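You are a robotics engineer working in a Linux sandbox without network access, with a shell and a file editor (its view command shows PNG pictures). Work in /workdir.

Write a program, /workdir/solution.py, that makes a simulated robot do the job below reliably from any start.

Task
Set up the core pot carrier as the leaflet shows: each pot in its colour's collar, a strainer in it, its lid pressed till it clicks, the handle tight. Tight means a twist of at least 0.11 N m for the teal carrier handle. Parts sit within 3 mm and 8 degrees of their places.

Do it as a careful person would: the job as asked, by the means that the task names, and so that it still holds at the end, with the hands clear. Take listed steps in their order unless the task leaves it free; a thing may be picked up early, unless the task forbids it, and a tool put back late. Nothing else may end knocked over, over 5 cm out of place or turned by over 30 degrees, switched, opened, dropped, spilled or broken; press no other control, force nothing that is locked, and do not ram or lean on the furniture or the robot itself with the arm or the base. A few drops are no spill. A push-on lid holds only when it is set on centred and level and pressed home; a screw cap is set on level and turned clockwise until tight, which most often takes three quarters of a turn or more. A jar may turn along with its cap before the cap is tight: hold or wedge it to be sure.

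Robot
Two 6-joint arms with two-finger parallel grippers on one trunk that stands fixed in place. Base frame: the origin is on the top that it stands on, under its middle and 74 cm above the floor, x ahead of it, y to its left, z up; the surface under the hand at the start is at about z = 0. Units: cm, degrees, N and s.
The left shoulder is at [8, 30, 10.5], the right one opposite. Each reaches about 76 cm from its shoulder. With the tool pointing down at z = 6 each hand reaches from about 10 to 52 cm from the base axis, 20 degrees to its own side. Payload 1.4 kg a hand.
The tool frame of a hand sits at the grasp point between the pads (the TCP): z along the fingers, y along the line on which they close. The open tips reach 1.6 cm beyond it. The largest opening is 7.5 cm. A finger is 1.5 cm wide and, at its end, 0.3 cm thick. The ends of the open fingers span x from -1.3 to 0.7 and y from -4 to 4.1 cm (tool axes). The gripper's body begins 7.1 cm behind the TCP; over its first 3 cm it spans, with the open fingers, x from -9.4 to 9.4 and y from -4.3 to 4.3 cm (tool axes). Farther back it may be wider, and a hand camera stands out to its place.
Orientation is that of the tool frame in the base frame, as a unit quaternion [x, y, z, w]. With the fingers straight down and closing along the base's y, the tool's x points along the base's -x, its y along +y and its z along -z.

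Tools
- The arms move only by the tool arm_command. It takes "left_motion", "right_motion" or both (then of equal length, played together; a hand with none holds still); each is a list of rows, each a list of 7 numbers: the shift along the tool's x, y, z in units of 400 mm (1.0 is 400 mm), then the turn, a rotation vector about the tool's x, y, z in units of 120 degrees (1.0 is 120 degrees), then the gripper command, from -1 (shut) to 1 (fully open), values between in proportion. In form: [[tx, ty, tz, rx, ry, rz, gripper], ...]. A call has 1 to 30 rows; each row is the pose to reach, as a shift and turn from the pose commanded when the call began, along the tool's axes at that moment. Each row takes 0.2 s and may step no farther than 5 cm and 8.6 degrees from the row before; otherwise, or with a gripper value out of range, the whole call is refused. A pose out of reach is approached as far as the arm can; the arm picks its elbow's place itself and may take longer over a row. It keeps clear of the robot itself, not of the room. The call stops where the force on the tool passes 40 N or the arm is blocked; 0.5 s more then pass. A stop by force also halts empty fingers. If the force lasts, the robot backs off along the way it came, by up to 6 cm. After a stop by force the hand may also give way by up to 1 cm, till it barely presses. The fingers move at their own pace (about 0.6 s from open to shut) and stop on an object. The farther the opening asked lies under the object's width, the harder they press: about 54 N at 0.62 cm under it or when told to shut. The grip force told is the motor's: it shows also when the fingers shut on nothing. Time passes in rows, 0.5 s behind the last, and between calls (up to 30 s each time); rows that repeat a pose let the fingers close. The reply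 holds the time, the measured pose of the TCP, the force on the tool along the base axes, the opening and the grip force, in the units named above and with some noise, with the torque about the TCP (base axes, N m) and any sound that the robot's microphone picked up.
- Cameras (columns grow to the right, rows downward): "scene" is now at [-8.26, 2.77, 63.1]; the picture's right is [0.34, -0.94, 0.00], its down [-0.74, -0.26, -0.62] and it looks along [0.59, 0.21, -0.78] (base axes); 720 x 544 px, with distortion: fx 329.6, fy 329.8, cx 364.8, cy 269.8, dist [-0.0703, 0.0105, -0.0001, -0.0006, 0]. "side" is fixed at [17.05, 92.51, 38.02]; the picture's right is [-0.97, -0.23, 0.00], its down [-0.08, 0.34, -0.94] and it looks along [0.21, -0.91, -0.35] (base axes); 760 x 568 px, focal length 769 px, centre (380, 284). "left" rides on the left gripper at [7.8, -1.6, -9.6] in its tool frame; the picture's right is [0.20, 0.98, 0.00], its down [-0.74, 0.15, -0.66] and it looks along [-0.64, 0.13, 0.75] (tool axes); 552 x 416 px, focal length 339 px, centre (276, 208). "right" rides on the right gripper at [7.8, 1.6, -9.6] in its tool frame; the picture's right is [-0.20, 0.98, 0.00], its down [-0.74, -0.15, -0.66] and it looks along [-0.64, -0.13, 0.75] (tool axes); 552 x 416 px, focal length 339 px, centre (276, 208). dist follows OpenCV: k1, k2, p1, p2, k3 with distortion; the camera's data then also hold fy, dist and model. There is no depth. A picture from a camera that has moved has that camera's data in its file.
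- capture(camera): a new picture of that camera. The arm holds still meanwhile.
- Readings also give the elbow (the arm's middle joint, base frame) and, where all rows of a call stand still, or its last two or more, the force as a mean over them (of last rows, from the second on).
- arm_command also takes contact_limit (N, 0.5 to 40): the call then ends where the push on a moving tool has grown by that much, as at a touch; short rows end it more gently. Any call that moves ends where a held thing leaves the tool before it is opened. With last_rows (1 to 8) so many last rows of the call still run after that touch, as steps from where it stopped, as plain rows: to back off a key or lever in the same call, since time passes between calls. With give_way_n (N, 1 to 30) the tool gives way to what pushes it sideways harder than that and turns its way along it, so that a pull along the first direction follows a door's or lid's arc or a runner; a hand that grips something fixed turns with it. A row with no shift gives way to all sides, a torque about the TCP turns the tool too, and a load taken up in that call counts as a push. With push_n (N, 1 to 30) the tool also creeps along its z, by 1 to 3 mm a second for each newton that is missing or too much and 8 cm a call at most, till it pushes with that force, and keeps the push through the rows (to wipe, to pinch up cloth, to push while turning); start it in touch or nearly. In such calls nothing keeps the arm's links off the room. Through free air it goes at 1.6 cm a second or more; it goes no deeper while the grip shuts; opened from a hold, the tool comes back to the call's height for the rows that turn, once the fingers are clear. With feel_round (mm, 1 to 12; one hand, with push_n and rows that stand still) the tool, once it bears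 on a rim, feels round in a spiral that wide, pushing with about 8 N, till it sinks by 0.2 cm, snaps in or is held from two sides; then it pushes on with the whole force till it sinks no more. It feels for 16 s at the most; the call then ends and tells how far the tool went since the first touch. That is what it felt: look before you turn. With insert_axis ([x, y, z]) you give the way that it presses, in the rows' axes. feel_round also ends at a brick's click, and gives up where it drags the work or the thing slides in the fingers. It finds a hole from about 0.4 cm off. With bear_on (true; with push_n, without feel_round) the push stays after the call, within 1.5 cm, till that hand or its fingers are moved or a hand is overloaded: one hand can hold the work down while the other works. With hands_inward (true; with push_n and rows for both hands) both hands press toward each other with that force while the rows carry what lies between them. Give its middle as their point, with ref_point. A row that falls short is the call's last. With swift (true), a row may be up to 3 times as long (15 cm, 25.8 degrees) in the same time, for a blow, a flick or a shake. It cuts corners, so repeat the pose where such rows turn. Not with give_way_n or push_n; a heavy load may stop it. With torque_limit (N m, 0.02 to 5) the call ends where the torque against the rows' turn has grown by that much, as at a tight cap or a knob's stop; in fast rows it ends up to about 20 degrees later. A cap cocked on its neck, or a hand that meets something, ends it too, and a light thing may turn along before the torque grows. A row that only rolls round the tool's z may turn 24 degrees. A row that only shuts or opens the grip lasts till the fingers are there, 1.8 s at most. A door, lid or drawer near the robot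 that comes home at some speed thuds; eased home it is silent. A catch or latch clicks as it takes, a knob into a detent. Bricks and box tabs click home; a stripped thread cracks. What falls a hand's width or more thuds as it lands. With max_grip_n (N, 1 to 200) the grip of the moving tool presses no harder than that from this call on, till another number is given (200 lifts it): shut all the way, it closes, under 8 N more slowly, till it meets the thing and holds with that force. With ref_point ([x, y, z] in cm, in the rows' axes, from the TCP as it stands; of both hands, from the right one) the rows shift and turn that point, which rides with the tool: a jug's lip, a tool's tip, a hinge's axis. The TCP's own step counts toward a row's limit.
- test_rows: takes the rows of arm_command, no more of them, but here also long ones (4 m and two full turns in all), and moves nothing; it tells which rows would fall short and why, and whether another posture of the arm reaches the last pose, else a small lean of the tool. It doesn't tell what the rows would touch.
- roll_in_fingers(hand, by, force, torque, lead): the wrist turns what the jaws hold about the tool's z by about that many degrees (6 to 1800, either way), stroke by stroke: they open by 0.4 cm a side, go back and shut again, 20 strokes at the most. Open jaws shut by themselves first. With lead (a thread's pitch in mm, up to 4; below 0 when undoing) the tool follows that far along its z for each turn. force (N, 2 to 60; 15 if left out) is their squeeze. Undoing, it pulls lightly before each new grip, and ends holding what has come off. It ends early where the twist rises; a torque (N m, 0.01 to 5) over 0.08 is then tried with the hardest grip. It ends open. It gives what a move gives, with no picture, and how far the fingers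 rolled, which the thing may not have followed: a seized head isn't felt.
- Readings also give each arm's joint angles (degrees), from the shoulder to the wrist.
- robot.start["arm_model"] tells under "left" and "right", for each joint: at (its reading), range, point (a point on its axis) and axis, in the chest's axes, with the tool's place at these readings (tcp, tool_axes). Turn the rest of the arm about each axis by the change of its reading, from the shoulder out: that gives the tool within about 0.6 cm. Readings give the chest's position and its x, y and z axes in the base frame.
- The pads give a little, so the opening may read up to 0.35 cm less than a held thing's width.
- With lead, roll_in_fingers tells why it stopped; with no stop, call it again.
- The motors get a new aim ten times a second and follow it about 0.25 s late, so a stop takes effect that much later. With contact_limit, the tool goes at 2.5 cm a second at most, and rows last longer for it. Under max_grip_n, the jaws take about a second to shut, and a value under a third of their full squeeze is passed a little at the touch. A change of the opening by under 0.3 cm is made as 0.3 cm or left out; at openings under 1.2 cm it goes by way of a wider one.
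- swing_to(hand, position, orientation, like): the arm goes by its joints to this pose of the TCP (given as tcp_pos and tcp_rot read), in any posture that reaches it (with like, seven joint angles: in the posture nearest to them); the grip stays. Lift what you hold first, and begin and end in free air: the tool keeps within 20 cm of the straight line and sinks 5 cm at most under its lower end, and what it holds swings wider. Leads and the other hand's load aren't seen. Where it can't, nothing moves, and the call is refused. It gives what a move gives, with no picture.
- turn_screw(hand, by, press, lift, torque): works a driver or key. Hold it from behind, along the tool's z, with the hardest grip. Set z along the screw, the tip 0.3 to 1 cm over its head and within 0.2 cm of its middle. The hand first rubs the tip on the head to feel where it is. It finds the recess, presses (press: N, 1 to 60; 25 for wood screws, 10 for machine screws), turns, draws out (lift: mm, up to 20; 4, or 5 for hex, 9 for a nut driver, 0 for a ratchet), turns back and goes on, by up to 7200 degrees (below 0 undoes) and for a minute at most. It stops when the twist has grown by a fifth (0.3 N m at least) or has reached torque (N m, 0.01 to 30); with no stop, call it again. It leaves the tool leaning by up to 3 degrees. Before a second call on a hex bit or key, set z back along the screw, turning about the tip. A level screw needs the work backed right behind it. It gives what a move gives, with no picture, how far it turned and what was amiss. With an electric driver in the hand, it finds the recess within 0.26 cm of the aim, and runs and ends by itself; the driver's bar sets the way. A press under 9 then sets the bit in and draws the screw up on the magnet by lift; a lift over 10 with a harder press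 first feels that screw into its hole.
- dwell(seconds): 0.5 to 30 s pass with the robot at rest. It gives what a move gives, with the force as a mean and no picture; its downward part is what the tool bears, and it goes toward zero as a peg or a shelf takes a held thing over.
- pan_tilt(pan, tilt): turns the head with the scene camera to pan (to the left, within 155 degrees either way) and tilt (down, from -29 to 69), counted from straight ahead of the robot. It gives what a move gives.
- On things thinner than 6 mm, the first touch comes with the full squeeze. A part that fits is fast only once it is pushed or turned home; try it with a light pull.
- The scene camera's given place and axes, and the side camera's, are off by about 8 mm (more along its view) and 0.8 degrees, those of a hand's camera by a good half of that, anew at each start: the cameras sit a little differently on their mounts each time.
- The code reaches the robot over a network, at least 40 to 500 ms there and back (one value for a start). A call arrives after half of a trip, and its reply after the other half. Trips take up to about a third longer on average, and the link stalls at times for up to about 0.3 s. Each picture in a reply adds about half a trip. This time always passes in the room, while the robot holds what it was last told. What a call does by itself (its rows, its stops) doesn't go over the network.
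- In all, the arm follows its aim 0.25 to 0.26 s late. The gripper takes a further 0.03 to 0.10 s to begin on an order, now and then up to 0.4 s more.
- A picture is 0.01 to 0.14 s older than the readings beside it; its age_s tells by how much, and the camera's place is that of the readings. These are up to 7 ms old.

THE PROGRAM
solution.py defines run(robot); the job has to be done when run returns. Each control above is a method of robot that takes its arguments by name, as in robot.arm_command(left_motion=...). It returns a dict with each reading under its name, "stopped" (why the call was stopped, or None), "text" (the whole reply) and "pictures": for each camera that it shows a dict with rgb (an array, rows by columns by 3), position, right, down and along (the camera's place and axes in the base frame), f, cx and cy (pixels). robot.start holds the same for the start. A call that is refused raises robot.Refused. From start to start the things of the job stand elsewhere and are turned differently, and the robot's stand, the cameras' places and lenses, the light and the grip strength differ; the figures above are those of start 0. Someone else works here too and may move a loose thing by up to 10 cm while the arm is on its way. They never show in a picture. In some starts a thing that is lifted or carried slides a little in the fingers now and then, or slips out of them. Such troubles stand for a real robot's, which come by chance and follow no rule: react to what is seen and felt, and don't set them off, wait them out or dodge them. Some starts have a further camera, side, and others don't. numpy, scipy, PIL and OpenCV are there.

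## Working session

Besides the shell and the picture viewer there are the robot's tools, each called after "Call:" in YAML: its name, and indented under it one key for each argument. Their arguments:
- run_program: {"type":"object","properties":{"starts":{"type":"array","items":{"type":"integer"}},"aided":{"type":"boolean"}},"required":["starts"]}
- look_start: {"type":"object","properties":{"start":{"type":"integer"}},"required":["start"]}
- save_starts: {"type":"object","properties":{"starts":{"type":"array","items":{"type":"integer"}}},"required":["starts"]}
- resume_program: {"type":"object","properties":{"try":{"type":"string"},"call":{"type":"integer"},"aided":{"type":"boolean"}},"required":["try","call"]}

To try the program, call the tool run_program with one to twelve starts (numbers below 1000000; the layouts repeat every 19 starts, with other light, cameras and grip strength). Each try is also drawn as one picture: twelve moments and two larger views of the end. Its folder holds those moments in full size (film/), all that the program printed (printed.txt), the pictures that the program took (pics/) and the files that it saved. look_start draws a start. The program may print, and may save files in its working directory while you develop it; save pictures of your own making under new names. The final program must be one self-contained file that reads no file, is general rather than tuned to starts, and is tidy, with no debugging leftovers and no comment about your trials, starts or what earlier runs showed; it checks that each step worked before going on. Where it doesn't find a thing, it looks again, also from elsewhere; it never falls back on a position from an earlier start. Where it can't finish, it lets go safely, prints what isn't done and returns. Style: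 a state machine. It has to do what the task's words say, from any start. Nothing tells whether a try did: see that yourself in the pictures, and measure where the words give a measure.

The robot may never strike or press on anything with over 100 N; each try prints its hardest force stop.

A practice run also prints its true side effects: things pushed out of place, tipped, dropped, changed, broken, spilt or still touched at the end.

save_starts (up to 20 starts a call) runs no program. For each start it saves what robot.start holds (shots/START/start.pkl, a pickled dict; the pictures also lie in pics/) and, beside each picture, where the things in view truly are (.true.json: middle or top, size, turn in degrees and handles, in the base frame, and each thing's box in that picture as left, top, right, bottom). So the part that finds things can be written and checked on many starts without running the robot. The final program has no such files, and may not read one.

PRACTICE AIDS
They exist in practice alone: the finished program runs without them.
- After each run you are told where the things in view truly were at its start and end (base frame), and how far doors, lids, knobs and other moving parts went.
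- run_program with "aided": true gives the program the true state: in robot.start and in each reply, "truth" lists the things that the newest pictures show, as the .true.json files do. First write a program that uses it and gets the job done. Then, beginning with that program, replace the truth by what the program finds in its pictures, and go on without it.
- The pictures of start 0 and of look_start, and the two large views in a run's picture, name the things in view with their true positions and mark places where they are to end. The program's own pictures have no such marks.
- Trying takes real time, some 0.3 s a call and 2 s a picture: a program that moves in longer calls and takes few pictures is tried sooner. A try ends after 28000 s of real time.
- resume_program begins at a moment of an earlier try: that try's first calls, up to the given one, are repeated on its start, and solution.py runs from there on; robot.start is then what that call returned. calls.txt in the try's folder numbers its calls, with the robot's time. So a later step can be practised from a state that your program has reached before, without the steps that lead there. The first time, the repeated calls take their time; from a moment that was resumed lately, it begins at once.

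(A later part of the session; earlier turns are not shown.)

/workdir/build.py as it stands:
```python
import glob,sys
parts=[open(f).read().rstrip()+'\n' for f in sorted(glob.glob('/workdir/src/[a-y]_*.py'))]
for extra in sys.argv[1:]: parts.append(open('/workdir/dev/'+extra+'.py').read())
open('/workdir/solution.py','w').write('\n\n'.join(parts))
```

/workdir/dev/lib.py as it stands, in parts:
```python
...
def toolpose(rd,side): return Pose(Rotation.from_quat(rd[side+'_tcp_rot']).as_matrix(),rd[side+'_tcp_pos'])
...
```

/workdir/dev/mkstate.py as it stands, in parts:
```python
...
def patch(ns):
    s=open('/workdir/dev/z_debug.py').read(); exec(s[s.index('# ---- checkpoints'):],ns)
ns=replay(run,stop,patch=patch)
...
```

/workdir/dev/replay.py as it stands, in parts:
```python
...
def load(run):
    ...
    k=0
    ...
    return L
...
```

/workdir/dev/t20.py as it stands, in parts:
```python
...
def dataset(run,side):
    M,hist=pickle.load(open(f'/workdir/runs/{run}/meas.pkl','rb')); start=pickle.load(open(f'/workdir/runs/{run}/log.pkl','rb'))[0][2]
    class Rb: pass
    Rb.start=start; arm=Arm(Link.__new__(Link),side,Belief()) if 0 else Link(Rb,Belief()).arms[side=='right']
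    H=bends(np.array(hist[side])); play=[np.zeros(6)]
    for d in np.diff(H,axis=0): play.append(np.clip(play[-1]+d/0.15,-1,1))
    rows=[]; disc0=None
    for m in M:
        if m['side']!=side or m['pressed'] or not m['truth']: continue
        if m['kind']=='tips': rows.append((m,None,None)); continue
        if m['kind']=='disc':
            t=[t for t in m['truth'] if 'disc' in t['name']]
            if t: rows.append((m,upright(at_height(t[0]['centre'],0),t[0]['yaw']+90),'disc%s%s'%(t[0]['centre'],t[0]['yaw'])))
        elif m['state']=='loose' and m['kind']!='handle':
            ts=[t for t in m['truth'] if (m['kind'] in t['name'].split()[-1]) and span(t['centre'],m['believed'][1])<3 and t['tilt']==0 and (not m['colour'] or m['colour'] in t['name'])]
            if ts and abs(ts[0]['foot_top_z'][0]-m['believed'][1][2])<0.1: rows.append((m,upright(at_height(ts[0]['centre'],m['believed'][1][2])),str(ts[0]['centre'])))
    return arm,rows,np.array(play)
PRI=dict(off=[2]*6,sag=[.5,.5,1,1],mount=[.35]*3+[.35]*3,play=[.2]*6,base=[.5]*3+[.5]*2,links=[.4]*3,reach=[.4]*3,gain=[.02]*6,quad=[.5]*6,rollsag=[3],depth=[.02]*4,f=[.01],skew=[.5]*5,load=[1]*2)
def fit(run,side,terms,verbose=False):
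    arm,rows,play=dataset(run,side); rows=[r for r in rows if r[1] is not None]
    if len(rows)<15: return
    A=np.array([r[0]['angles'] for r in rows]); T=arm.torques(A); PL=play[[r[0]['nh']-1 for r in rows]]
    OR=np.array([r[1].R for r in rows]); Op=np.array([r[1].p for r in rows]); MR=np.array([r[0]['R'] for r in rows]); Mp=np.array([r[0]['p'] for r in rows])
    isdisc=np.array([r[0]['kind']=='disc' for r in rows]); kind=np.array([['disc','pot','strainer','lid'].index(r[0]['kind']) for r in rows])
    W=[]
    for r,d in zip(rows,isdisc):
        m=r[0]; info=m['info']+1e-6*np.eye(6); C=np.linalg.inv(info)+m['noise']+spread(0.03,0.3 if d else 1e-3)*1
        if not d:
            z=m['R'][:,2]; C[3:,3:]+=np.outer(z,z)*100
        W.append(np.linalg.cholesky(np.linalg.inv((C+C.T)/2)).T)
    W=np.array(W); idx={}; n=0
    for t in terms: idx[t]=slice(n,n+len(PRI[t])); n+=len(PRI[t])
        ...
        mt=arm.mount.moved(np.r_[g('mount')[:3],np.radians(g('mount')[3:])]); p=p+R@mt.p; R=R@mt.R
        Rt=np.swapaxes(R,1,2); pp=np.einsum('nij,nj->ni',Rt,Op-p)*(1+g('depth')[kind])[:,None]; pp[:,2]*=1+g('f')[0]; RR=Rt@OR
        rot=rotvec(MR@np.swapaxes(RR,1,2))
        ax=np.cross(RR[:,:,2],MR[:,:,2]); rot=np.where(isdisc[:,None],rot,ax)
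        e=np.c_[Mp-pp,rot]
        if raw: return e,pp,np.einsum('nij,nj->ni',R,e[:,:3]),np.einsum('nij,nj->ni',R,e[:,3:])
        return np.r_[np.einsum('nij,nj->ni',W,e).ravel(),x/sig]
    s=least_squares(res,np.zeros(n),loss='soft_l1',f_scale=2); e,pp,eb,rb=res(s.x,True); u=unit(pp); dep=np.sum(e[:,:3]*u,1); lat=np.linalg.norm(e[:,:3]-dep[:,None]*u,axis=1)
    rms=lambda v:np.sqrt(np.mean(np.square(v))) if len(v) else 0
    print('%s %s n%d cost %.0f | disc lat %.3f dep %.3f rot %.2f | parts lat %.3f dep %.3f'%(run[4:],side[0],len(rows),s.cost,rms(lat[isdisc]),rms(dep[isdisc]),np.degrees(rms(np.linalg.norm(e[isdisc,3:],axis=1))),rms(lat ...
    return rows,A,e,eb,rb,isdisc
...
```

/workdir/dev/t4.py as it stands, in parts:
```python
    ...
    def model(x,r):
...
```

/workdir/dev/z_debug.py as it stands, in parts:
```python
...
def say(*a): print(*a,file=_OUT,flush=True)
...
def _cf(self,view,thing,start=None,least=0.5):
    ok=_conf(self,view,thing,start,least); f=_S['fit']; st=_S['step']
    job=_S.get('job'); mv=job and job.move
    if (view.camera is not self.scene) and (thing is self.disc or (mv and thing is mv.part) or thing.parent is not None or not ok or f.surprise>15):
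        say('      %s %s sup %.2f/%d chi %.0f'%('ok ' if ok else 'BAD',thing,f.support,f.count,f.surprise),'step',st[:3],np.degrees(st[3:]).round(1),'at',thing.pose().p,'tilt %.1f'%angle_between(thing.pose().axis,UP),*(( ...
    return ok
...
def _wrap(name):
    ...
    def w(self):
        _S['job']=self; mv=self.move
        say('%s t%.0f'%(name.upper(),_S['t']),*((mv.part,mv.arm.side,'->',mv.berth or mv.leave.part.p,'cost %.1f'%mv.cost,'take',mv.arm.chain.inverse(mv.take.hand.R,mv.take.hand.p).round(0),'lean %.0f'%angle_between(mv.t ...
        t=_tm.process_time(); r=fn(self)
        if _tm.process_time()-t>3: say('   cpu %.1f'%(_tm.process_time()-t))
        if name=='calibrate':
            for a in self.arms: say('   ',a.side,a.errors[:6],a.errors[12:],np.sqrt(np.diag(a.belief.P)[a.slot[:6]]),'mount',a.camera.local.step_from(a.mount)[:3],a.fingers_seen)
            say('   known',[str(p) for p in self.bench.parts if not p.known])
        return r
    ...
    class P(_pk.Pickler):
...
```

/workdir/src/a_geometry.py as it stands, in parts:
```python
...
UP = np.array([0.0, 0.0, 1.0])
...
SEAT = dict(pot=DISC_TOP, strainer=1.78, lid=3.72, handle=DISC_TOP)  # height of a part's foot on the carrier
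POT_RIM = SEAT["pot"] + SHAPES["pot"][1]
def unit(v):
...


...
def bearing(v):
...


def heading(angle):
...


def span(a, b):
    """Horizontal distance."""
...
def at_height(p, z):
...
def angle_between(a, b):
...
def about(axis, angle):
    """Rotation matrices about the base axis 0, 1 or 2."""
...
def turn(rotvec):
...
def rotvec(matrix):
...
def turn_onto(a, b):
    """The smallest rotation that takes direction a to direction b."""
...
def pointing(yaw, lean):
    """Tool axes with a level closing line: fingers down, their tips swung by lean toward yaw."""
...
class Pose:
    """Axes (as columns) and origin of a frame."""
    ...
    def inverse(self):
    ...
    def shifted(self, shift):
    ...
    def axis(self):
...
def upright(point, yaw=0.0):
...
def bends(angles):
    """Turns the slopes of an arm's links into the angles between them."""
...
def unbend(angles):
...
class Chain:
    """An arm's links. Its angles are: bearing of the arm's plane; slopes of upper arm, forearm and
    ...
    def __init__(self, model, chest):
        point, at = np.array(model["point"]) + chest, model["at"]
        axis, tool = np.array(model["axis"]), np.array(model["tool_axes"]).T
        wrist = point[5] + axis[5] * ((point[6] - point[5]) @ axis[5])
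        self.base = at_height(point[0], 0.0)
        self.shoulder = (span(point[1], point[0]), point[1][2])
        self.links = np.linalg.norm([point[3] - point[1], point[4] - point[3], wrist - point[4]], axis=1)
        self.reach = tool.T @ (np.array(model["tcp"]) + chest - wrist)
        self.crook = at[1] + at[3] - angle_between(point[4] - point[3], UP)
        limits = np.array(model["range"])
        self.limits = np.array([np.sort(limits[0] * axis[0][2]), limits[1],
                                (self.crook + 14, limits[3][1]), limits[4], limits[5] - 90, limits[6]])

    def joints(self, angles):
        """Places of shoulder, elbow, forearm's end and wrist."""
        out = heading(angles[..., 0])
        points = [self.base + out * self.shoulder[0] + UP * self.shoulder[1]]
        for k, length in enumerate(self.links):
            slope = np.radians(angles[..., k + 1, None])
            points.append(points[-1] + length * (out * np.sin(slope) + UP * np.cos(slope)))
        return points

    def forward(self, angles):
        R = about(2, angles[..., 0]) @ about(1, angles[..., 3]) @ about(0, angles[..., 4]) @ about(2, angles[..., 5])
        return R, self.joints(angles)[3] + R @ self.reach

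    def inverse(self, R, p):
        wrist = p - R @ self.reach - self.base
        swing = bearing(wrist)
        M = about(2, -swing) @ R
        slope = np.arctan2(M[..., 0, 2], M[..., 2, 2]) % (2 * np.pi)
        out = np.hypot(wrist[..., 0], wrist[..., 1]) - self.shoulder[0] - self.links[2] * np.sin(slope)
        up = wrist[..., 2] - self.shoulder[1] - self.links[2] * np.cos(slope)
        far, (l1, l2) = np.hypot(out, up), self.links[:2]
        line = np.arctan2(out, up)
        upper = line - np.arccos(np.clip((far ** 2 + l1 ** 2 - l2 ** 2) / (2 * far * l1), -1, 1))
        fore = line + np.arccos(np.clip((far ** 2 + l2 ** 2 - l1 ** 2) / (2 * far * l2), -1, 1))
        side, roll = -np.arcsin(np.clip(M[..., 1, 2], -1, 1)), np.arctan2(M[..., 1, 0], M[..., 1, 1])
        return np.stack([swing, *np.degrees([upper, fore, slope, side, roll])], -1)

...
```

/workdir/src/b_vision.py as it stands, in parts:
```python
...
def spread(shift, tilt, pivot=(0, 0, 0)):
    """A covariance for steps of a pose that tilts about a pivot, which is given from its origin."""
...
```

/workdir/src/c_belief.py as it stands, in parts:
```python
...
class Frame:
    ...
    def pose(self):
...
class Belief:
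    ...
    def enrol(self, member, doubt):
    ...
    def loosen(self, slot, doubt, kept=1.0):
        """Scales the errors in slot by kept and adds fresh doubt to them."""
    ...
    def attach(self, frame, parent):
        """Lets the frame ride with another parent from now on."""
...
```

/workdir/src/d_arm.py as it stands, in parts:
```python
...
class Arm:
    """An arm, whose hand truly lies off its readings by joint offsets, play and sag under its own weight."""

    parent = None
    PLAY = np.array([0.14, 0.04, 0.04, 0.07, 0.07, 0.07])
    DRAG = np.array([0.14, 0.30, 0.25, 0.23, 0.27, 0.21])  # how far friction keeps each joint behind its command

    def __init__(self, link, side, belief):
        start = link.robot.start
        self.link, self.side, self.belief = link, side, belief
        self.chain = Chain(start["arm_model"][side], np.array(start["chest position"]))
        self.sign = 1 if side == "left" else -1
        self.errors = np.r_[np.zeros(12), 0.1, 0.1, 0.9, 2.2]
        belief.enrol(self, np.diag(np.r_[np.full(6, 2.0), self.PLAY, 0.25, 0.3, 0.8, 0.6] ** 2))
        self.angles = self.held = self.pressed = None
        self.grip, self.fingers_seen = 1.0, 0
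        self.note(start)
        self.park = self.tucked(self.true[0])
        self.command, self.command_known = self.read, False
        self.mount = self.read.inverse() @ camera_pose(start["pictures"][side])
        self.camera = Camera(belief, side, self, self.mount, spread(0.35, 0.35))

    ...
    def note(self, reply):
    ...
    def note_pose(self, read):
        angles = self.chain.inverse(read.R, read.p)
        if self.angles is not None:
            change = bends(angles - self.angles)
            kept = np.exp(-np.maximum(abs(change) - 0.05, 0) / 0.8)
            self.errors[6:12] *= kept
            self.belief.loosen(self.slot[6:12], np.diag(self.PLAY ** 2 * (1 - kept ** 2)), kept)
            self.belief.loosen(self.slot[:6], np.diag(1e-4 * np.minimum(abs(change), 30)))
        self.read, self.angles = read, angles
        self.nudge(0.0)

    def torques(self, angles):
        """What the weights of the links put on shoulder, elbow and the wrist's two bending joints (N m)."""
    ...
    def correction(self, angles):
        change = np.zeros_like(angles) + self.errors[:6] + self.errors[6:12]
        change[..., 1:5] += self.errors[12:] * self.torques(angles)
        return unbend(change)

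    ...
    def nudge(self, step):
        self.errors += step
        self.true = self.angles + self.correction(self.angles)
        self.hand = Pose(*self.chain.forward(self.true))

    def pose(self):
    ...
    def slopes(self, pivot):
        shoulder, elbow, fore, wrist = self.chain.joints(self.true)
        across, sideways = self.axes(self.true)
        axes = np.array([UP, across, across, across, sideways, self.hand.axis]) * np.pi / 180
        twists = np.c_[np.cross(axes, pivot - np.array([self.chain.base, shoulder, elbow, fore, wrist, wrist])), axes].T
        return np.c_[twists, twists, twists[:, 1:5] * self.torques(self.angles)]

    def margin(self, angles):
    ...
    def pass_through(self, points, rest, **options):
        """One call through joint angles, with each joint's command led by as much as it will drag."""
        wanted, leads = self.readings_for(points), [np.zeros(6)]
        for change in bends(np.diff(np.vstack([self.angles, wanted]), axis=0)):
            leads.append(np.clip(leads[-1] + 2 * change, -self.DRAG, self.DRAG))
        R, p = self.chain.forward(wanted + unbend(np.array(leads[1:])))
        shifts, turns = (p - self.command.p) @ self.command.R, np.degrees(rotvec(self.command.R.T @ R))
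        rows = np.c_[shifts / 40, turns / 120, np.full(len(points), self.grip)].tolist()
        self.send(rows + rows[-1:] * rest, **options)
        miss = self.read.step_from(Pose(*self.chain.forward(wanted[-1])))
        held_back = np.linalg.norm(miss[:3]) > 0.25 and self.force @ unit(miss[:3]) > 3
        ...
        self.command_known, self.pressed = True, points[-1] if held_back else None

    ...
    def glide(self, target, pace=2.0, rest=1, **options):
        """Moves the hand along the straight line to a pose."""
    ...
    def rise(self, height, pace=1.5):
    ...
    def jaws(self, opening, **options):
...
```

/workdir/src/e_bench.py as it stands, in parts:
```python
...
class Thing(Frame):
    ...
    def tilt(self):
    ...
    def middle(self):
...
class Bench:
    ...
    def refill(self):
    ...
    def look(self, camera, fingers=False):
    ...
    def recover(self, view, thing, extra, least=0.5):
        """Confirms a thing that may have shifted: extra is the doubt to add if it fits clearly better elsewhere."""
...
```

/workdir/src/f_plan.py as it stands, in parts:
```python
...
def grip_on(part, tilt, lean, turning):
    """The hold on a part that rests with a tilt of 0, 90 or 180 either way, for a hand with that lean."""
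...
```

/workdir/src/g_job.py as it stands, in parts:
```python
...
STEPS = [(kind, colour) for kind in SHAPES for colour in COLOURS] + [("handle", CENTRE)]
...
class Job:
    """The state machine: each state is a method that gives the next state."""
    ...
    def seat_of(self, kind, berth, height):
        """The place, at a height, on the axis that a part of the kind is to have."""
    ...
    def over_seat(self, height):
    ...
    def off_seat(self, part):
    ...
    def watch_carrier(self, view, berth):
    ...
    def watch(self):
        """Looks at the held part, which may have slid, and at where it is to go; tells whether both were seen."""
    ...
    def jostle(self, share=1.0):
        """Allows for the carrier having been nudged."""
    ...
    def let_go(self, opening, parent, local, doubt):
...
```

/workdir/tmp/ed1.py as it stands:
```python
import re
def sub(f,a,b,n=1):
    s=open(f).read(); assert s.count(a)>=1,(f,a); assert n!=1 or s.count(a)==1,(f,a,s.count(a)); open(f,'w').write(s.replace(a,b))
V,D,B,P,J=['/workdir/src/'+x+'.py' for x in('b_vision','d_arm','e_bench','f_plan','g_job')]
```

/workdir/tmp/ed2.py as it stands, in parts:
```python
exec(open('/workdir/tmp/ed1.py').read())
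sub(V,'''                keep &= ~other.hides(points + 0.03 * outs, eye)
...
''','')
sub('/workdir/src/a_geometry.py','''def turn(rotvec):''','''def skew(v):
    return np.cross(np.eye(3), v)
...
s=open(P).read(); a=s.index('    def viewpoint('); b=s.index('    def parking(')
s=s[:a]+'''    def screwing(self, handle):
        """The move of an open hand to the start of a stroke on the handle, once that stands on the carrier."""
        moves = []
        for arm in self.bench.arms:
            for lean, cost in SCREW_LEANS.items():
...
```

```bash
cd /workdir && cat > dev/t22.py <<'E'
from t20 import *
import t20
PRI['base']=[1.5]*3+[1.5]*2
CASES=CASES+(('015_start13','left'),('015_start8','left'))
base=['off','sag','mount','play','base']
for run,side in sorted(CASES):
    o=fit(run,side,base+['depth'],['base','off','sag','mount'])
    if o:
        arm=t20.LAST['arm']; x=t20.LAST['g']
        for r,az,z in ((33.8,0,11.5),(25,0,5),(40,0,5),(30,-40*arm.sign,5)):
            R=pointing(az,0.); p=arm.chain.base+r*heading(az)+z*UP; A=arm.chain.inverse(R,p)
            ch=x('off').copy(); ch[1:5]+=(x('sag')+(0.1,0.1,0.9,2.2))*arm.torques(A); R2,p2=arm.chain.forward(A+unbend(ch))
            b=x('base'); Tb=turn(np.radians([b[3],b[4],0])); p3=(p2-arm.chain.base)@Tb.T+arm.chain.base+b[:3]
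            print('     r',r,az,'joints only',(p2-p).round(2),'with base',(p3-p).round(2),np.degrees(rotvec(Tb@R2@R.T)).round(1))
E
python - <<'E'
exec(open('/workdir/tmp/ed1.py').read())
sub('/workdir/dev/t20.py',"    rms=lambda v","    LAST.update(arm=arm,g=lambda t:(s.x*sig)[idx[t]])\n    rms=lambda v")
sub('/workdir/dev/t20.py',"def fit(","LAST={}\ndef fit(")
E
cd dev && time python t22.py
```

```text
start0 l n192 cost 192 | disc lat 0.035 dep 0.020 rot 0.27 | parts lat 0.071 dep 0.602 base[ 1.39  0.4  -0.24 -0.21 -1.16] off[-0.27  0.85 -0.    3.1   0.16 -2.88] sag[-0.06 -0.11 -0.24  0.28] mount[-0.29 -0.1  -0.2  -0.23 -0.14 -0.04]
     r 33.8 0 joints only [-1.25 -0.42 -0.33] with base [-0.1   0.03  0.1 ] [-0.3  3.1  2.6]
     r 25 0 joints only [-1.36 -0.38 -0.11] with base [-0.08  0.04  0.13] [-0.3  3.   2.6]
     r 40 0 joints only [-1.39 -0.45 -0.49] with base [-0.1  -0.03  0.05] [-0.3  3.1  2.6]
     r 30 -40 joints only [-1.31  0.58 -0.23] with base [-0.02  0.99  0.04] [2.4 2.1 2.6]
start0 r n52 cost 57 | disc lat 0.045 dep 0.023 rot 0.24 | parts lat 0.051 dep 0.635 base[ 1.25 -0.62 -0.24  0.02 -0.59] off[-0.44 -0.42  1.44  2.29 -2.81  0.22] sag[-0.04 -0.21 -0.42 -0.61] mount[-0.47 -0.2   0.7  -0.02 -0.61  0.04]
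     r 33.8 0 joints only [-1.31  0.58 -0.13] with base [-0.18 -0.04 -0.03] [ 2.8  2.7 -0.7]
     r 25 0 joints only [-1.45  0.65 -0.05] with base [-0.25  0.03 -0.05] [ 2.8  2.5 -0.7]
     r 40 0 joints only [-1.37  0.54 -0.21] with base [-0.17 -0.09 -0.05] [ 2.8  2.8 -0.7]
     r 30 40 joints only [-1.5  -0.46 -0.09] with base [-0.3  -1.08 -0.1 ] [ 0.1  3.7 -0.7]
start13 l n29 cost 42 | disc lat 0.048 dep 0.037 rot 0.40 | parts lat 0.068 dep 1.175 base[-0.46 -0.06 -0.26  0.91 -0.25] off[ 0.31 -0.92  1.22 -1.71  0.3   1.36] sag[-0.06 -0.13 -0.47 -0.74] mount[-1.38  0.26  0.79  0.2   0.06  0.01]
     r 33.8 0 joints only [ 0.28  0.2  -0.18] with base [-0.23 -0.04 -0.29] [ 0.6 -1.5 -1.1]
     r 25 0 joints only [ 0.2   0.15 -0.21] with base [-0.29  0.02 -0.36] [ 0.6 -1.6 -1.1]
     r 40 0 joints only [ 0.29  0.24 -0.17] with base [-0.19  0.1  -0.25] [ 0.6 -1.4 -1.1]
     r 30 -40 joints only [ 0.28  0.   -0.19] with base [-0.21 -0.13 -0.65] [-0.1 -1.  -1.1]
start13 r n109 cost 115 | disc lat 0.044 dep 0.033 rot 0.35 | parts lat 0.057 dep 0.408 base[-0.38 -0.22 -0.1  -0.1  -0.84] off[-0.3   0.59 -0.91 -0.35 -1.16 -0.23] sag[-0.07 -0.03 -0.44 -0.11] mount[-0.42 -0.07  0.73 -0.28  0.13 -0.  ]
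     r 33.8 0 joints only [ 0.38  0.14 -0.28] with base [-0.17 -0.06  0.12] [ 1.1 -0.9 -0.1]
     r 25 0 joints only [ 0.39  0.19 -0.13] with base [-0.07 -0.02  0.14] [ 1.1 -1.  -0.1]
     r 40 0 joints only [ 0.3   0.11 -0.4 ] with base [-0.15 -0.1   0.09] [ 1.1 -0.9 -0.1]
     r 30 40 joints only [ 0.18  0.36 -0.21] with base [-0.28  0.15 -0.01] [ 0.9 -0.2 -0.1]
start2 l n81 cost 138 | disc lat 0.062 dep 0.021 rot 0.48 | parts lat 0.077 dep 1.053 base[ 0.24 -0.32 -0.23 -0.17 -1.34] off[ 0.27  0.29  0.77 -0.36  0.41  2.79] sag[-0.05 -0.12 -0.36  0.11] mount[ 0.09  0.2   0.15 -0.   -0.17  0.03]
     r 33.8 0 joints only [-0.1   0.26 -0.69] with base [-0.12 -0.03 -0.14] [-0.6 -0.3 -2.5]
     r 25 0 joints only [-0.28  0.21 -0.5 ] with base [-0.14 -0.09 -0.16] [-0.6 -0.4 -2.5]
     r 40 0 joints only [-0.23  0.29 -0.85] with base [-0.1  -0.02 -0.15] [-0.6 -0.2 -2.5]
     r 30 -40 joints only [-0.06  0.36 -0.6 ] with base [ 0.08  0.05 -0.24] [ 0.2 -0.3 -2.5]
start2 r n116 cost 194 | disc lat 0.044 dep 0.024 rot 0.32 | parts lat 0.098 dep 0.505 base[ 0.47 -0.16 -0.44  0.2  -1.21] off[-0.51  0.89 -0.77  1.11 -1.6   2.08] sag[-0.06 -0.02 -0.78 -1.92] mount[ 0.64 -0.27 -0.43  0.31  0.56  0.13]
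     r 33.8 0 joints only [-0.3   0.32 -0.46] with base [-0.07  0.12 -0.19] [ 1.8  0.8 -2.6]
     r 25 0 joints only [-0.36  0.4  -0.22] with base [ 0.01  0.22 -0.14] [ 1.8  0.7 -2.6]
     r 40 0 joints only [-0.43  0.27 -0.64] with base [-0.06  0.09 -0.25] [ 1.8  0.9 -2.6]
     r 30 40 joints only [-0.52  0.03 -0.35] with base [-0.15 -0.15 -0.25] [ 0.2  1.3 -2.6]
start8 l n20 cost 14 | disc lat 0.019 dep 0.029 rot 0.39 | parts lat 0.040 dep 0.979 base[ 1.13  0.25  0.44 -0.    0.18] off[ 0.29 -0.22  0.65  2.8   0.25  0.97] sag[-0.08  0.12  0.23 -0.11] mount[-0.49 -0.08  0.16  0.1  -0.04  0.06]
     r 33.8 0 joints only [-1.88  0.17 -0.3 ] with base [-0.72  0.42  0.04] [-0.3  4.7 -0.7]
     r 25 0 joints only [-2.1   0.12 -0.25] with base [-0.96  0.37  0.12] [-0.3  4.6 -0.7]
     r 40 0 joints only [-1.95  0.2  -0.31] with base [-0.81  0.45  0.01] [-0.3  4.7 -0.7]
     r 30 -40 joints only [-1.5   1.45 -0.26] with base [-0.36  1.7   0.11] [ 2.6  3.8 -0.7]
start8 r n245 cost 294 | disc lat 0.046 dep 0.025 rot 0.22 | parts lat 0.090 dep 0.370 base[-1.45 -0.37  0.19 -0.1  -0.41] off[-0.06 -0.4   0.03 -3.96 -0.53  3.71] sag[-0.03  0.03 -0.61 -0.72] mount[ 0.44  0.24 -0.09  0.15  0.16  0.05]
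     r 33.8 0 joints only [ 1.41  0.4  -0.63] with base [-0.12  0.05 -0.19] [ 0.5 -3.5 -3.7]
     r 25 0 joints only [ 1.32  0.41 -0.49] with base [-0.16  0.05 -0.11] [ 0.5 -3.7 -3.7]
     r 40 0 joints only [ 1.34  0.4  -0.75] with base [-0.14  0.03 -0.27] [ 0.5 -3.3 -3.7]
     r 30 40 joints only [ 0.74  1.16 -0.55] with base [-0.73  0.79 -0.23] [ 2.4 -2.4 -3.7]
real	0m3.381s
user	0m5.778s
sys	0m0.070s
```

```bash
cd /workdir && rm -rf tmp/src_v3 && cp -r src tmp/src_v3 && grep -n "chain.base\|\.chain\b" src/d_arm.py | head -60; python - <<'E'
exec(open('/workdir/tmp/ed1.py').read())
A='/workdir/src/a_geometry.py'
sub(A,"        self.base = at_height(point[0], 0.0)\n","        self.base, self.footing = at_height(point[0], 0.0), np.eye(3)\n")
sub(A,'''        out = heading(angles[..., 0])
        points = [self.base + out * self.shoulder[0] + UP * self.shoulder[1]]''','''        out, up = heading(angles[..., 0]) @ self.footing.T, self.footing[:, 2]
        points = [self.base + out * self.shoulder[0] + up * self.shoulder[1]]''')
sub(A,"(out * np.sin(slope) + UP * np.cos(slope))","(out * np.sin(slope) + up * np.cos(slope))")
sub(A,'''        R = about(2, angles[..., 0]) @ about(1, angles[..., 3]) @ about(0, angles[..., 4]) @ about(2, angles[..., 5])
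''','''        R = self.footing @ about(2, angles[..., 0]) @ about(1, angles[..., 3]) @ about(0, angles[..., 4]) @ about(2, angles[..., 5])
''')
sub(A,'''        wrist = p - R @ self.reach - self.base
        swing = bearing(wrist)
        M = about(2, -swing) @ R
''','''        wrist = (p - R @ self.reach - self.base) @ self.footing
        swing = bearing(wrist)
        M = about(2, -swing) @ self.footing.T @ R
''')
sub(D,'''    """An arm, whose hand truly lies off its readings by joint offsets, play and sag under its own weight."""
''','''    """An arm. Its readings follow the model; the hand follows the chain, which is off by these errors:
    six joint offsets, six plays, four sags under the arm's weight, and the base's shift and tilt."""
''')
sub(D,'''        self.chain = Chain(start["arm_model"][side], np.array(start["chest position"]))
''','''        self.model, self.chain = (Chain(start["arm_model"][side], np.array(start["chest position"])) for _ in range(2))
''')
sub(D,'''        self.errors = np.r_[np.zeros(12), 0.1, 0.1, 0.9, 2.2]
        belief.enrol(self, np.diag(np.r_[np.full(6, 2.0), self.PLAY, 0.25, 0.3, 0.8, 0.6] ** 2))
        self.angles = self.held = self.pressed = None
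        self.grip, self.fingers_seen = 1.0, 0
        self.note(start)
''','''        self.errors = np.r_[np.zeros(12), 0.05, 0.05, 0.5, 1.8, np.zeros(4), -0.6]
        self.angles = self.held = self.pressed = None
        self.grip, self.fingers_seen = 1.0, 0
        self.note(start)
        # In its first posture the hand's place is read to a few millimetres, whatever the joints' errors are.
        self.nudge(np.r_[np.zeros(16), self.read.p - self.hand.p, 0, 0])
        tie = np.eye(21)
        tie[16:19] -= self.slopes(self.hand.p)[:3] - tie[16:19]
        sizes = np.r_[0.6, 0.9, 1.1, 2.5, 2.0, 2.5, self.PLAY, 0.08, 0.15, 0.35, 0.8, 0.25, 0.25, 0.25, 0.4, 0.6]
        belief.enrol(self, tie @ np.diag(sizes ** 2) @ tie.T)
''')
sub(D,"        angles = self.chain.inverse(read.R, read.p)\n","        angles = self.model.inverse(read.R, read.p)\n")
sub(D,"np.diag(1e-4 * np.minimum(abs(change), 30))","np.diag(2e-5 * np.minimum(abs(change), 30))")
sub(D,"self.errors[12:] * self.torques(angles)","self.errors[12:16] * self.torques(angles)")
sub(D,'''        self.errors += step
''','''        self.errors += step
        self.chain.base = self.model.base + self.errors[16:19]
        self.chain.footing = about(0, self.errors[19]) @ about(1, self.errors[20])
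''')
sub(D,'''        axes = np.array([UP, across, across, across, sideways, self.hand.axis]) * np.pi / 180
        twists = np.c_[np.cross(axes, pivot - np.array([self.chain.base, shoulder, elbow, fore, wrist, wrist])), axes].T
        return np.c_[twists, twists, twists[:, 1:5] * self.torques(self.angles)]
''','''        base = self.chain.base
        axes = np.radians([UP, across, across, across, sideways, self.hand.axis, (1, 0, 0), (0, 1, 0)])
        twists = np.c_[np.cross(axes, pivot - np.array([base, shoulder, elbow, fore, wrist, wrist, base, base])), axes].T
        return np.c_[twists[:, :6], twists[:, :6], twists[:, 1:5] * self.torques(self.angles), np.eye(6, 3), twists[:, 6:]]
''')
sub(D,"R, p = self.chain.forward(wanted + unbend(np.array(leads[1:])))","R, p = self.model.forward(wanted + unbend(np.array(leads[1:])))")
sub(D,"Pose(*self.chain.forward(wanted[-1]))","Pose(*self.model.forward(wanted[-1]))")
sub('/workdir/dev/z_debug.py',"a.errors[:6],a.errors[12:],","a.errors[:6],a.errors[12:16],'base',a.errors[16:],")
E
grep -n "chain.base" src/e_bench.py src/f_plan.py src/g_job.py
```

```text
27:        self.chain = Chain(start["arm_model"][side], np.array(start["chest position"]))
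53:        angles = self.chain.inverse(read.R, read.p)
65:        shoulder, elbow, fore, wrist = self.chain.joints(angles)
66:        R, p = self.chain.forward(angles)
89:        self.hand = Pose(*self.chain.forward(self.true))
95:        shoulder, elbow, fore, wrist = self.chain.joints(self.true)
98:        twists = np.c_[np.cross(axes, pivot - np.array([self.chain.base, shoulder, elbow, fore, wrist, wrist])), axes].T
102:        return self.chain.margin(self.readings_for(angles))
108:        R, p = self.chain.forward(angles)
109:        _, elbow, fore, wrist = self.chain.joints(angles)
118:        shoulder, elbow, fore, wrist = self.chain.joints(self.true)
119:        limbs = [(self.chain.base + 3 * UP, shoulder, 5.0), (shoulder, elbow, 4.5)]
127:        return self.chain.inverse(pointing(swing, 20.0), self.chain.base + 28 * heading(swing) + 20 * UP)
130:        return self.chain.inverse(pose.R, pose.p)
134:        across = heading(bearing(pose.p - self.chain.base) - 90)
137:        first = np.argmax(self.margin(self.chain.inverse(R @ pose.R, p)) > 2)
142:        return self.hand if self.pressed is None else Pose(*self.chain.forward(self.pressed))
155:        R, p = self.chain.forward(wanted + unbend(np.array(leads[1:])))
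159:        miss = self.read.step_from(Pose(*self.chain.forward(wanted[-1])))
169:        R, p = self.chain.forward(path)
182:        self.follow(self.chain.inverse(turn(steps[:, 3:]) @ start.R, start.p + steps[:, :3]), pace, rest=rest, **options)
src/e_bench.py:65:        self.posts = [Drum(None, 4.6, 0, 11, middle=arm.chain.base) for arm in self.arms] + [Drum(None, 6.5, 0, 80, middle=(-6, 0))]
src/e_bench.py:313:        usable &= np.min([span(self.grid, arm.chain.base) for arm in self.arms], 0) < 70
src/f_plan.py:135:        main = min(bench.arms, key=lambda arm: span(arm.chain.base, bench.disc.pose().p))
src/f_plan.py:136:        score = abs(span(bench.grid, main.chain.base) - 30) / 6 + np.maximum(12 - bench.over_table(bench.grid), 0) / 4
src/f_plan.py:247:            inside = self.bench.over_table(arm.chain.base + 34 * heading(swing)) > 0
src/g_job.py:48:        return sorted(self.arms, key=lambda arm: span(arm.chain.base, place))
src/g_job.py:213:        base = self.arms_near(self.disc.pose().p)[0].chain.base
```

```bash
cd /workdir/dev && cat > t23.py <<'E'
from lib import *
for run in ('015_start0','015_start8','015_start2'):
    L=pickle.load(open(f'/workdir/runs/{run}/log.pkl','rb')); st=L[0][2]
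    for side in ('left','right'):
        c=Chain(st['arm_model'][side],np.array(st['chest position'])); out=[]
        for _,_,r in L:
            if isinstance(r,dict) and side+'_joint angles' in r:
                q=np.array(r[side+'_joint angles']); P=toolpose(r,side); a=bends(c.inverse(P.R,P.p))+(0,0,c.crook,-c.crook,90,0)
                out.append(np.r_[a*(-1,1,1,1,1,1)-q[[0,1,3,4,5,6]], a[0]-q[0],np.array(r[side+'_elbow'])-c.joints(c.inverse(P.R,P.p))[1]])
        out=np.array(out); print(run,side,c.base,out.mean(0).round(2),out.std(0).round(2))
E
python t23.py
```

```text
015_start0 left [ 6.01 29.99  0.  ] [ -0.01   0.    -0.06   0.05  -0.35   4.37 -20.45  -0.01   0.     0.02] [ 0.04  0.06  0.08  0.07  7.68 77.43 81.33  0.03  0.03  0.03]
015_start0 right [  6.01 -30.01   0.  ] [11.18  0.01 -0.07  0.07  0.03  0.01  0.02 -0.02  0.03  0.02] [49.    0.06  0.08  0.07  0.06  0.05  0.07  0.03  0.03  0.02]
015_start8 left [ 5.98 29.98  0.  ] [ 0.05  0.12 -0.18  0.05 -0.28 -1.26 12.06 -0.03  0.06  0.03] [ 0.05  0.03  0.05  0.03  1.88  5.01 13.24  0.02  0.01  0.01]
015_start8 right [  5.98 -30.02   0.  ] [-27.49   0.07  -0.08   0.    -0.     0.04   0.03  -0.     0.02  -0.  ] [55.92  0.07  0.09  0.07  0.06  0.07  0.06  0.04  0.03  0.04]
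015_start2 left [ 6.   29.99  0.  ] [ -0.03   0.01  -0.07   0.04   0.56  -6.62 -21.5   -0.01   0.01   0.02] [ 0.04  0.07  0.09  0.07  3.9  16.75 41.59  0.03  0.02  0.02]
015_start2 right [  6.   -30.01   0.  ] [-33.97  -0.01  -0.04   0.04   0.01   0.02   0.01   0.     0.01   0.03] [61.93  0.06  0.08  0.07  0.06  0.06  0.04  0.03  0.03  0.03]
```

```bash
cd /workdir && grep -n -B6 -A3 "out of reach" runs/015_start*/notes.txt | cut -c1-420 | head -60; grep -c "out of reach" runs/*/notes.txt
```

```text
runs/015_start0/notes.txt-1118-CHOOSE t694 handle
runs/015_start0/notes.txt-1119-APPROACH t694 handle right -> [17.8  4.8  0. ] cost 3.6 take [ 67. -31. 107. 150.   4.   7.] lean 30 leave [ 43.  30. 125. 192. -59.  76.]
runs/015_start0/notes.txt-1120-  #497 t697.8 arm r n6 [ 14.71 -11.18   6.71] F [-2.1 -1.  -2.2] Tz -0.04 w 4.44 g 0.0   
runs/015_start0/notes.txt-1121-  #498 pic 185 right
runs/015_start0/notes.txt-1122-      ok  handle sup 0.86/125 chi 9 step [-0.05 -0.54  0.08] [-0.3  0.6 -0.2] at [18.11 -5.34  1.91] tilt 90.2
runs/015_start0/notes.txt-1123-GRASP t698 handle
runs/015_start0/notes.txt:1124:  #499 t699.8 arm r n5 [ 14.57 -11.48   3.05] F [ 1.   1.  -2.4] Tz 0.03 w 4.44 g 0.0   right hand out of reach, approached as far as the arm can: row 4 (row 4: the arm would meet the robot's body; short by 0.3 cm and 0.0 degrees)
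runs/015_start0/notes.txt-1125-RECOVER t700 handle
runs/015_start0/notes.txt-1126-  #500 t701.4 arm r n4 [ 14.61 -11.53   5.84] F [-0.2  0.5 -1. ] Tz -0.03 w 4.44 g 0.1   
runs/015_start0/notes.txt-1127-CHOOSE t701 handle
runs/005_start0/notes.txt:0
runs/006_start1/notes.txt:3
runs/007_start1/notes.txt:0
runs/008_start0/notes.txt:0
runs/008_start1/notes.txt:0
runs/009_start1/notes.txt:0
runs/010_start1/notes.txt:0
runs/010_start2/notes.txt:0
runs/010_start3/notes.txt:0
runs/010_start4/notes.txt:0
runs/011_start0/notes.txt:0
runs/011_start4/notes.txt:0
runs/011_start8/notes.txt:0
runs/011_start9/notes.txt:0
runs/012_start9/notes.txt:0
runs/013_start9/notes.txt:0
runs/014_start9/notes.txt:0
runs/015_start0/notes.txt:1
runs/015_start13/notes.txt:0
runs/015_start2/notes.txt:0
runs/015_start8/notes.txt:0
```

View /workdir/start0/pics/000_side.png

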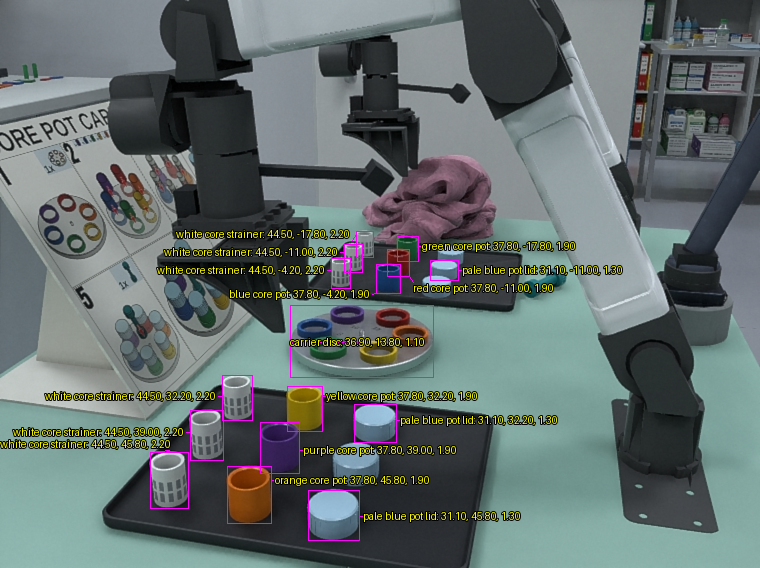

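View /workdir/runs/015_start0/film.png

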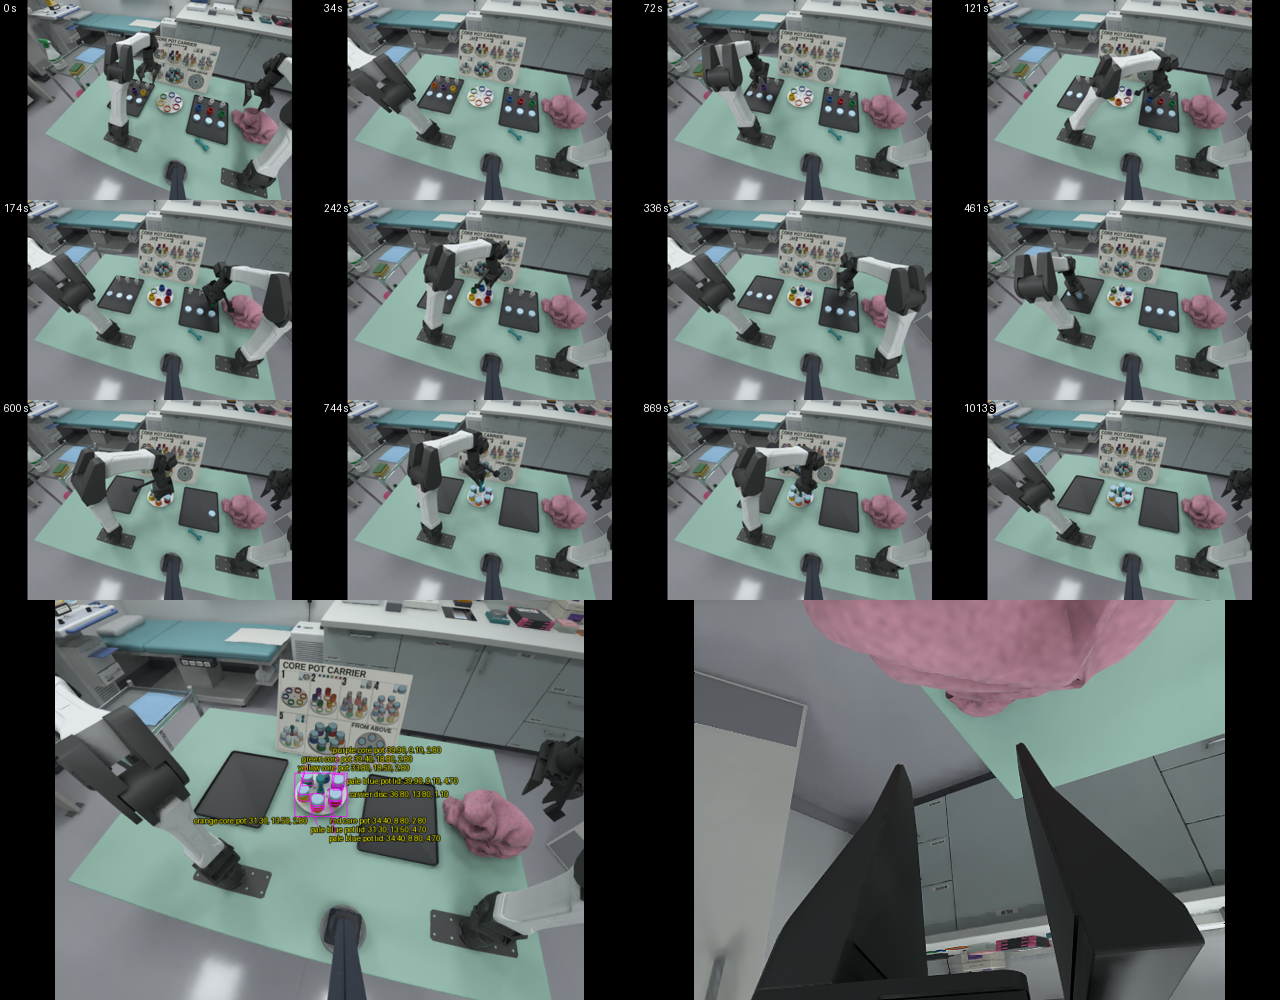

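```bash
cd /workdir && python - <<'E'
exec(open('/workdir/tmp/ed1.py').read())
sub(D,'''        tie = np.eye(21)
        tie[16:19] -= self.slopes(self.hand.p)[:3] - tie[16:19]
''','''        tie = np.eye(21)
        tie[16:19] = -self.slopes(self.hand.p)[:3]
        tie[16:19, 16:19] = np.eye(3)
''')
E
cat > dev/p5.py <<'E'
STEPS[:]=[('pot','red'),('strainer','red'),('lid','red')]
_choose=Job.choose
def _ch(self):
    # only the red pot
    for p in self.bench.parts:
        if p.kind=='pot' and p.colour!='red': p.stuck=50
    return _choose(self)
Job.choose=_ch
_insert=Job.insert
TR=[(0.12,0,0),(0.12,0,0),(0.12,0.1,0),(0.12,-0.1,0),(0.12,0,0.1),(0.12,0,-0.1),(0.3,0,0),(0.3,0.1,0),(0.3,-0.1,0),(0.3,0,0.1),(0.3,0,-0.1),
    (0.12,0.2,0),(0.12,-0.2,0),(0.12,0,0.2),(0.12,0,-0.2),(0.3,0.2,0),(0.3,-0.2,0),(0.3,0,0.2),(0.3,0,-0.2),(0.12,0.3,0),(0.12,-0.3,0),(0.12,0,0.3),(0.12,0,-0.3)]
def _ins_(self):
    part,arm,b=self.part,self.move.arm,self.bench
    if part.kind!='lid': return _insert(self)
    if not TR: return None
    h,dx,dy=TR.pop(0)
    g=self.over_seat(POT_RIM+h); x=unit(at_height(g.R[:,0],0)); y=unit(at_height(g.R[:,1],0))
    arm.glide(g.shifted(dx*x+dy*y),0.4)
    self.watch(); m=part.pose().p-self.seat_of('lid','red',POT_RIM); m=np.array([m@x,m@y,m[2]]); t0=part.tilt
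    grip=part.pose().inverse()@arm.hand; R0=part.pose().R
    local=upright(at_height(self.disc.pose().inverse()(self.seat_of('lid','red',0)),SEAT['lid']+0.1))
    part.berth='red'; b.refill(); self.let_go(2*part.radius+0.7,self.disc,local,spread((0.06,0.06,0.3),2))
    arm.rise(2.5); v=b.look(arm.camera); self.watch_carrier(v,'red'); ok=b.recover(v,part,spread((0.4,0.4,0.9),(10,10,1)))
    tr=[(t['centre'],t['tilt'],t['foot_top_z']) for t in _S['truth'] if 'lid' in t['name'] and span(t['centre'],part.pose().p)<2]
    say('TRIAL',(h,dx,dy),'miss',m,'tilt %.1f'%t0,'->',ok,'z %.2f tilt %.1f off %.2f'%(part.pose().p[2],part.tilt,self.off_seat(part)),tr,'pic',_S['pic'])
    mid=part.middle(); frame=Pose(turn_onto(R0[:,2],UP)@R0,mid-part.height/2*UP)
    arm.glide(frame@grip_on(part,0,angle_between(arm.hand.axis,-UP),False),1.0); arm.jaws(0,max_grip_n=14)
    b.belief.attach(part,arm); part.berth=None; b.refill()
    slope = np.degrees(np.arctan2(part.local.axis[0], part.local.axis[2]))
    part.local = Pose(about(1, slope), part.local.p * (1, 0, 1))
    b.belief.loosen(part.slot, spread(0.02, (0.3, 0.7, 0.3)), (1, 0, 1, 0, 1, 0)); arm.held=part
    arm.rise(2.2); self.jostle(); self.watch(); self.move.tries=0
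    return self.align
Job.insert=_ins_
E
python build.py z_debug p5 && python -c "import solution"
```

```text
(no output)
```

Call:
run_program:
  starts: [0,2]
  aided: true

```text
start 0: the program ran to its end; ended at 647 s after 517 calls; force stops 0; side effects: cc lid is still touched; picture: runs/016_start0/film.png
truly, at the start (base frame, cm): carrier disc middle [36.9, 13.8, 1.1], turned 153.0 degrees; red core pot middle [37.8, -11.0, 1.9], turned -90.0 degrees; white core strainer middle [44.5, -11.0, 2.2], turned -90.0 degrees; orange core pot middle [37.8, 45.8, 1.9], turned -90.0 degrees; white core strainer middle [44.5, 45.8, 2.2], turned -90.0 degrees; yellow core pot middle [37.8, 32.2, 1.9], turned -90.0 degrees; white core strainer middle [44.5, 32.2, 2.2], turned -90.0 degrees; green core pot middle [37.8, -17.8, 1.9], turned -90.0 degrees; white core strainer middle [44.5, -17.8, 2.2], turned -90.0 degrees; blue core pot middle [37.8, -4.2, 1.9], turned -90.0 degrees; white core strainer middle [44.5, -4.2, 2.2], turned -90.0 degrees; purple core pot middle [37.8, 39.0, 1.9], turned -90.0 degrees; white core strainer middle [44.5, 39.0, 2.2], turned -90.0 degrees; pale blue pot lid middle [31.1, -11.0, 1.3], turned -90.0 degrees; pale blue pot lid middle [31.1, 45.8, 1.3], turned -90.0 degrees; pale blue pot lid middle [31.1, 32.2, 1.3], turned -90.0 degrees
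truly, at the end (base frame, cm): carrier disc middle [36.9, 13.8, 1.1], turned 153.0 degrees; red core pot middle [34.3, 8.9, 2.8], turned -62.0 degrees; white core strainer middle [44.5, -11.0, 2.2], turned -90.0 degrees; orange core pot middle [37.8, 45.8, 1.9], turned -90.0 degrees; white core strainer middle [44.5, 45.8, 2.2], turned -90.0 degrees; yellow core pot middle [37.8, 32.2, 1.9], turned -90.0 degrees; white core strainer middle [34.2, 8.9, 3.5], turned -119.0 degrees; green core pot middle [37.8, -17.8, 1.9], turned -90.0 degrees; white core strainer middle [44.5, -17.8, 2.2], turned -90.0 degrees; blue core pot middle [37.8, -4.2, 1.9], turned -90.0 degrees; white core strainer middle [44.5, -4.2, 2.2], turned -90.0 degrees; purple core pot middle [37.8, 39.0, 1.9], turned -90.0 degrees; white core strainer middle [45.7, 42.7, 2.2], turned -87.0 degrees; pale blue pot lid middle [31.1, -11.0, 1.3], turned -90.0 degrees; pale blue pot lid middle [34.2, 8.8, 5.7], turned -151.0 degrees; pale blue pot lid middle [17.1, 58.7, 0.9], turned 8.0 degrees
Not done: lid (red)

start 2: the program ran to its end; ended at 438 s after 474 calls; force stops 0; side effects: cc lid is still touched; picture: runs/016_start2/film.png
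truly, at the start (base frame, cm): carrier disc middle [33.1, -7.2, 1.1], turned 42.0 degrees; red core pot middle [55.7, -23.5, 1.9], turned -45.0 degrees; white core strainer middle [60.5, -18.7, 2.2], turned -45.0 degrees; orange core pot middle [17.1, 18.4, 1.9], turned -45.0 degrees; white core strainer middle [21.8, 23.2, 2.2], turned -45.0 degrees; yellow core pot middle [26.7, 8.8, 1.9], turned -45.0 degrees; white core strainer middle [31.4, 13.5, 2.2], turned -45.0 degrees; green core pot middle [60.5, -28.3, 1.9], turned -45.0 degrees; white core strainer middle [65.3, -23.5, 2.2], turned -45.0 degrees; blue core pot middle [50.9, -18.7, 1.9], turned -45.0 degrees; white core strainer middle [55.6, -13.9, 2.2], turned -45.0 degrees; purple core pot middle [21.9, 13.6, 1.9], turned -45.0 degrees; white core strainer middle [26.6, 18.3, 2.2], turned -45.0 degrees; pale blue pot lid middle [51.0, -28.2, 1.3], turned -45.0 degrees; pale blue pot lid middle [12.3, 13.7, 1.3], turned -45.0 degrees; pale blue pot lid middle [22.0, 4.1, 1.3], turned -45.0 degrees
truly, at the end (base frame, cm): carrier disc middle [33.1, -7.2, 1.1], turned 42.0 degrees; red core pot middle [29.2, -3.2, 2.8], turned 11.0 degrees; white core strainer middle [60.5, -18.7, 2.2], turned -45.0 degrees; orange core pot middle [17.1, 18.4, 1.9], turned -45.0 degrees; white core strainer middle [21.8, 23.2, 2.2], turned -45.0 degrees; yellow core pot middle [26.7, 8.8, 1.9], turned -45.0 degrees; white core strainer middle [29.2, -3.1, 3.5], turned -48.0 degrees; green core pot middle [60.5, -28.3, 1.9], turned -45.0 degrees; white core strainer middle [65.3, -23.5, 2.2], turned -45.0 degrees; blue core pot middle [50.9, -18.7, 1.9], turned -45.0 degrees; white core strainer middle [55.6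, -13.9, 2.2], turned -45.0 degrees; purple core pot middle [21.9, 13.6, 1.9], turned -45.0 degrees; white core strainer middle [26.6, 18.3, 2.2], turned -45.0 degrees; pale blue pot lid middle [51.0, -28.2, 1.3], turned -45.0 degrees; pale blue pot lid middle [12.3, 13.7, 1.3], turned -45.0 degrees; pale blue pot lid middle [29.1, -3.2, 5.7], turned -50.0 degrees
Not done: lid (red)
```

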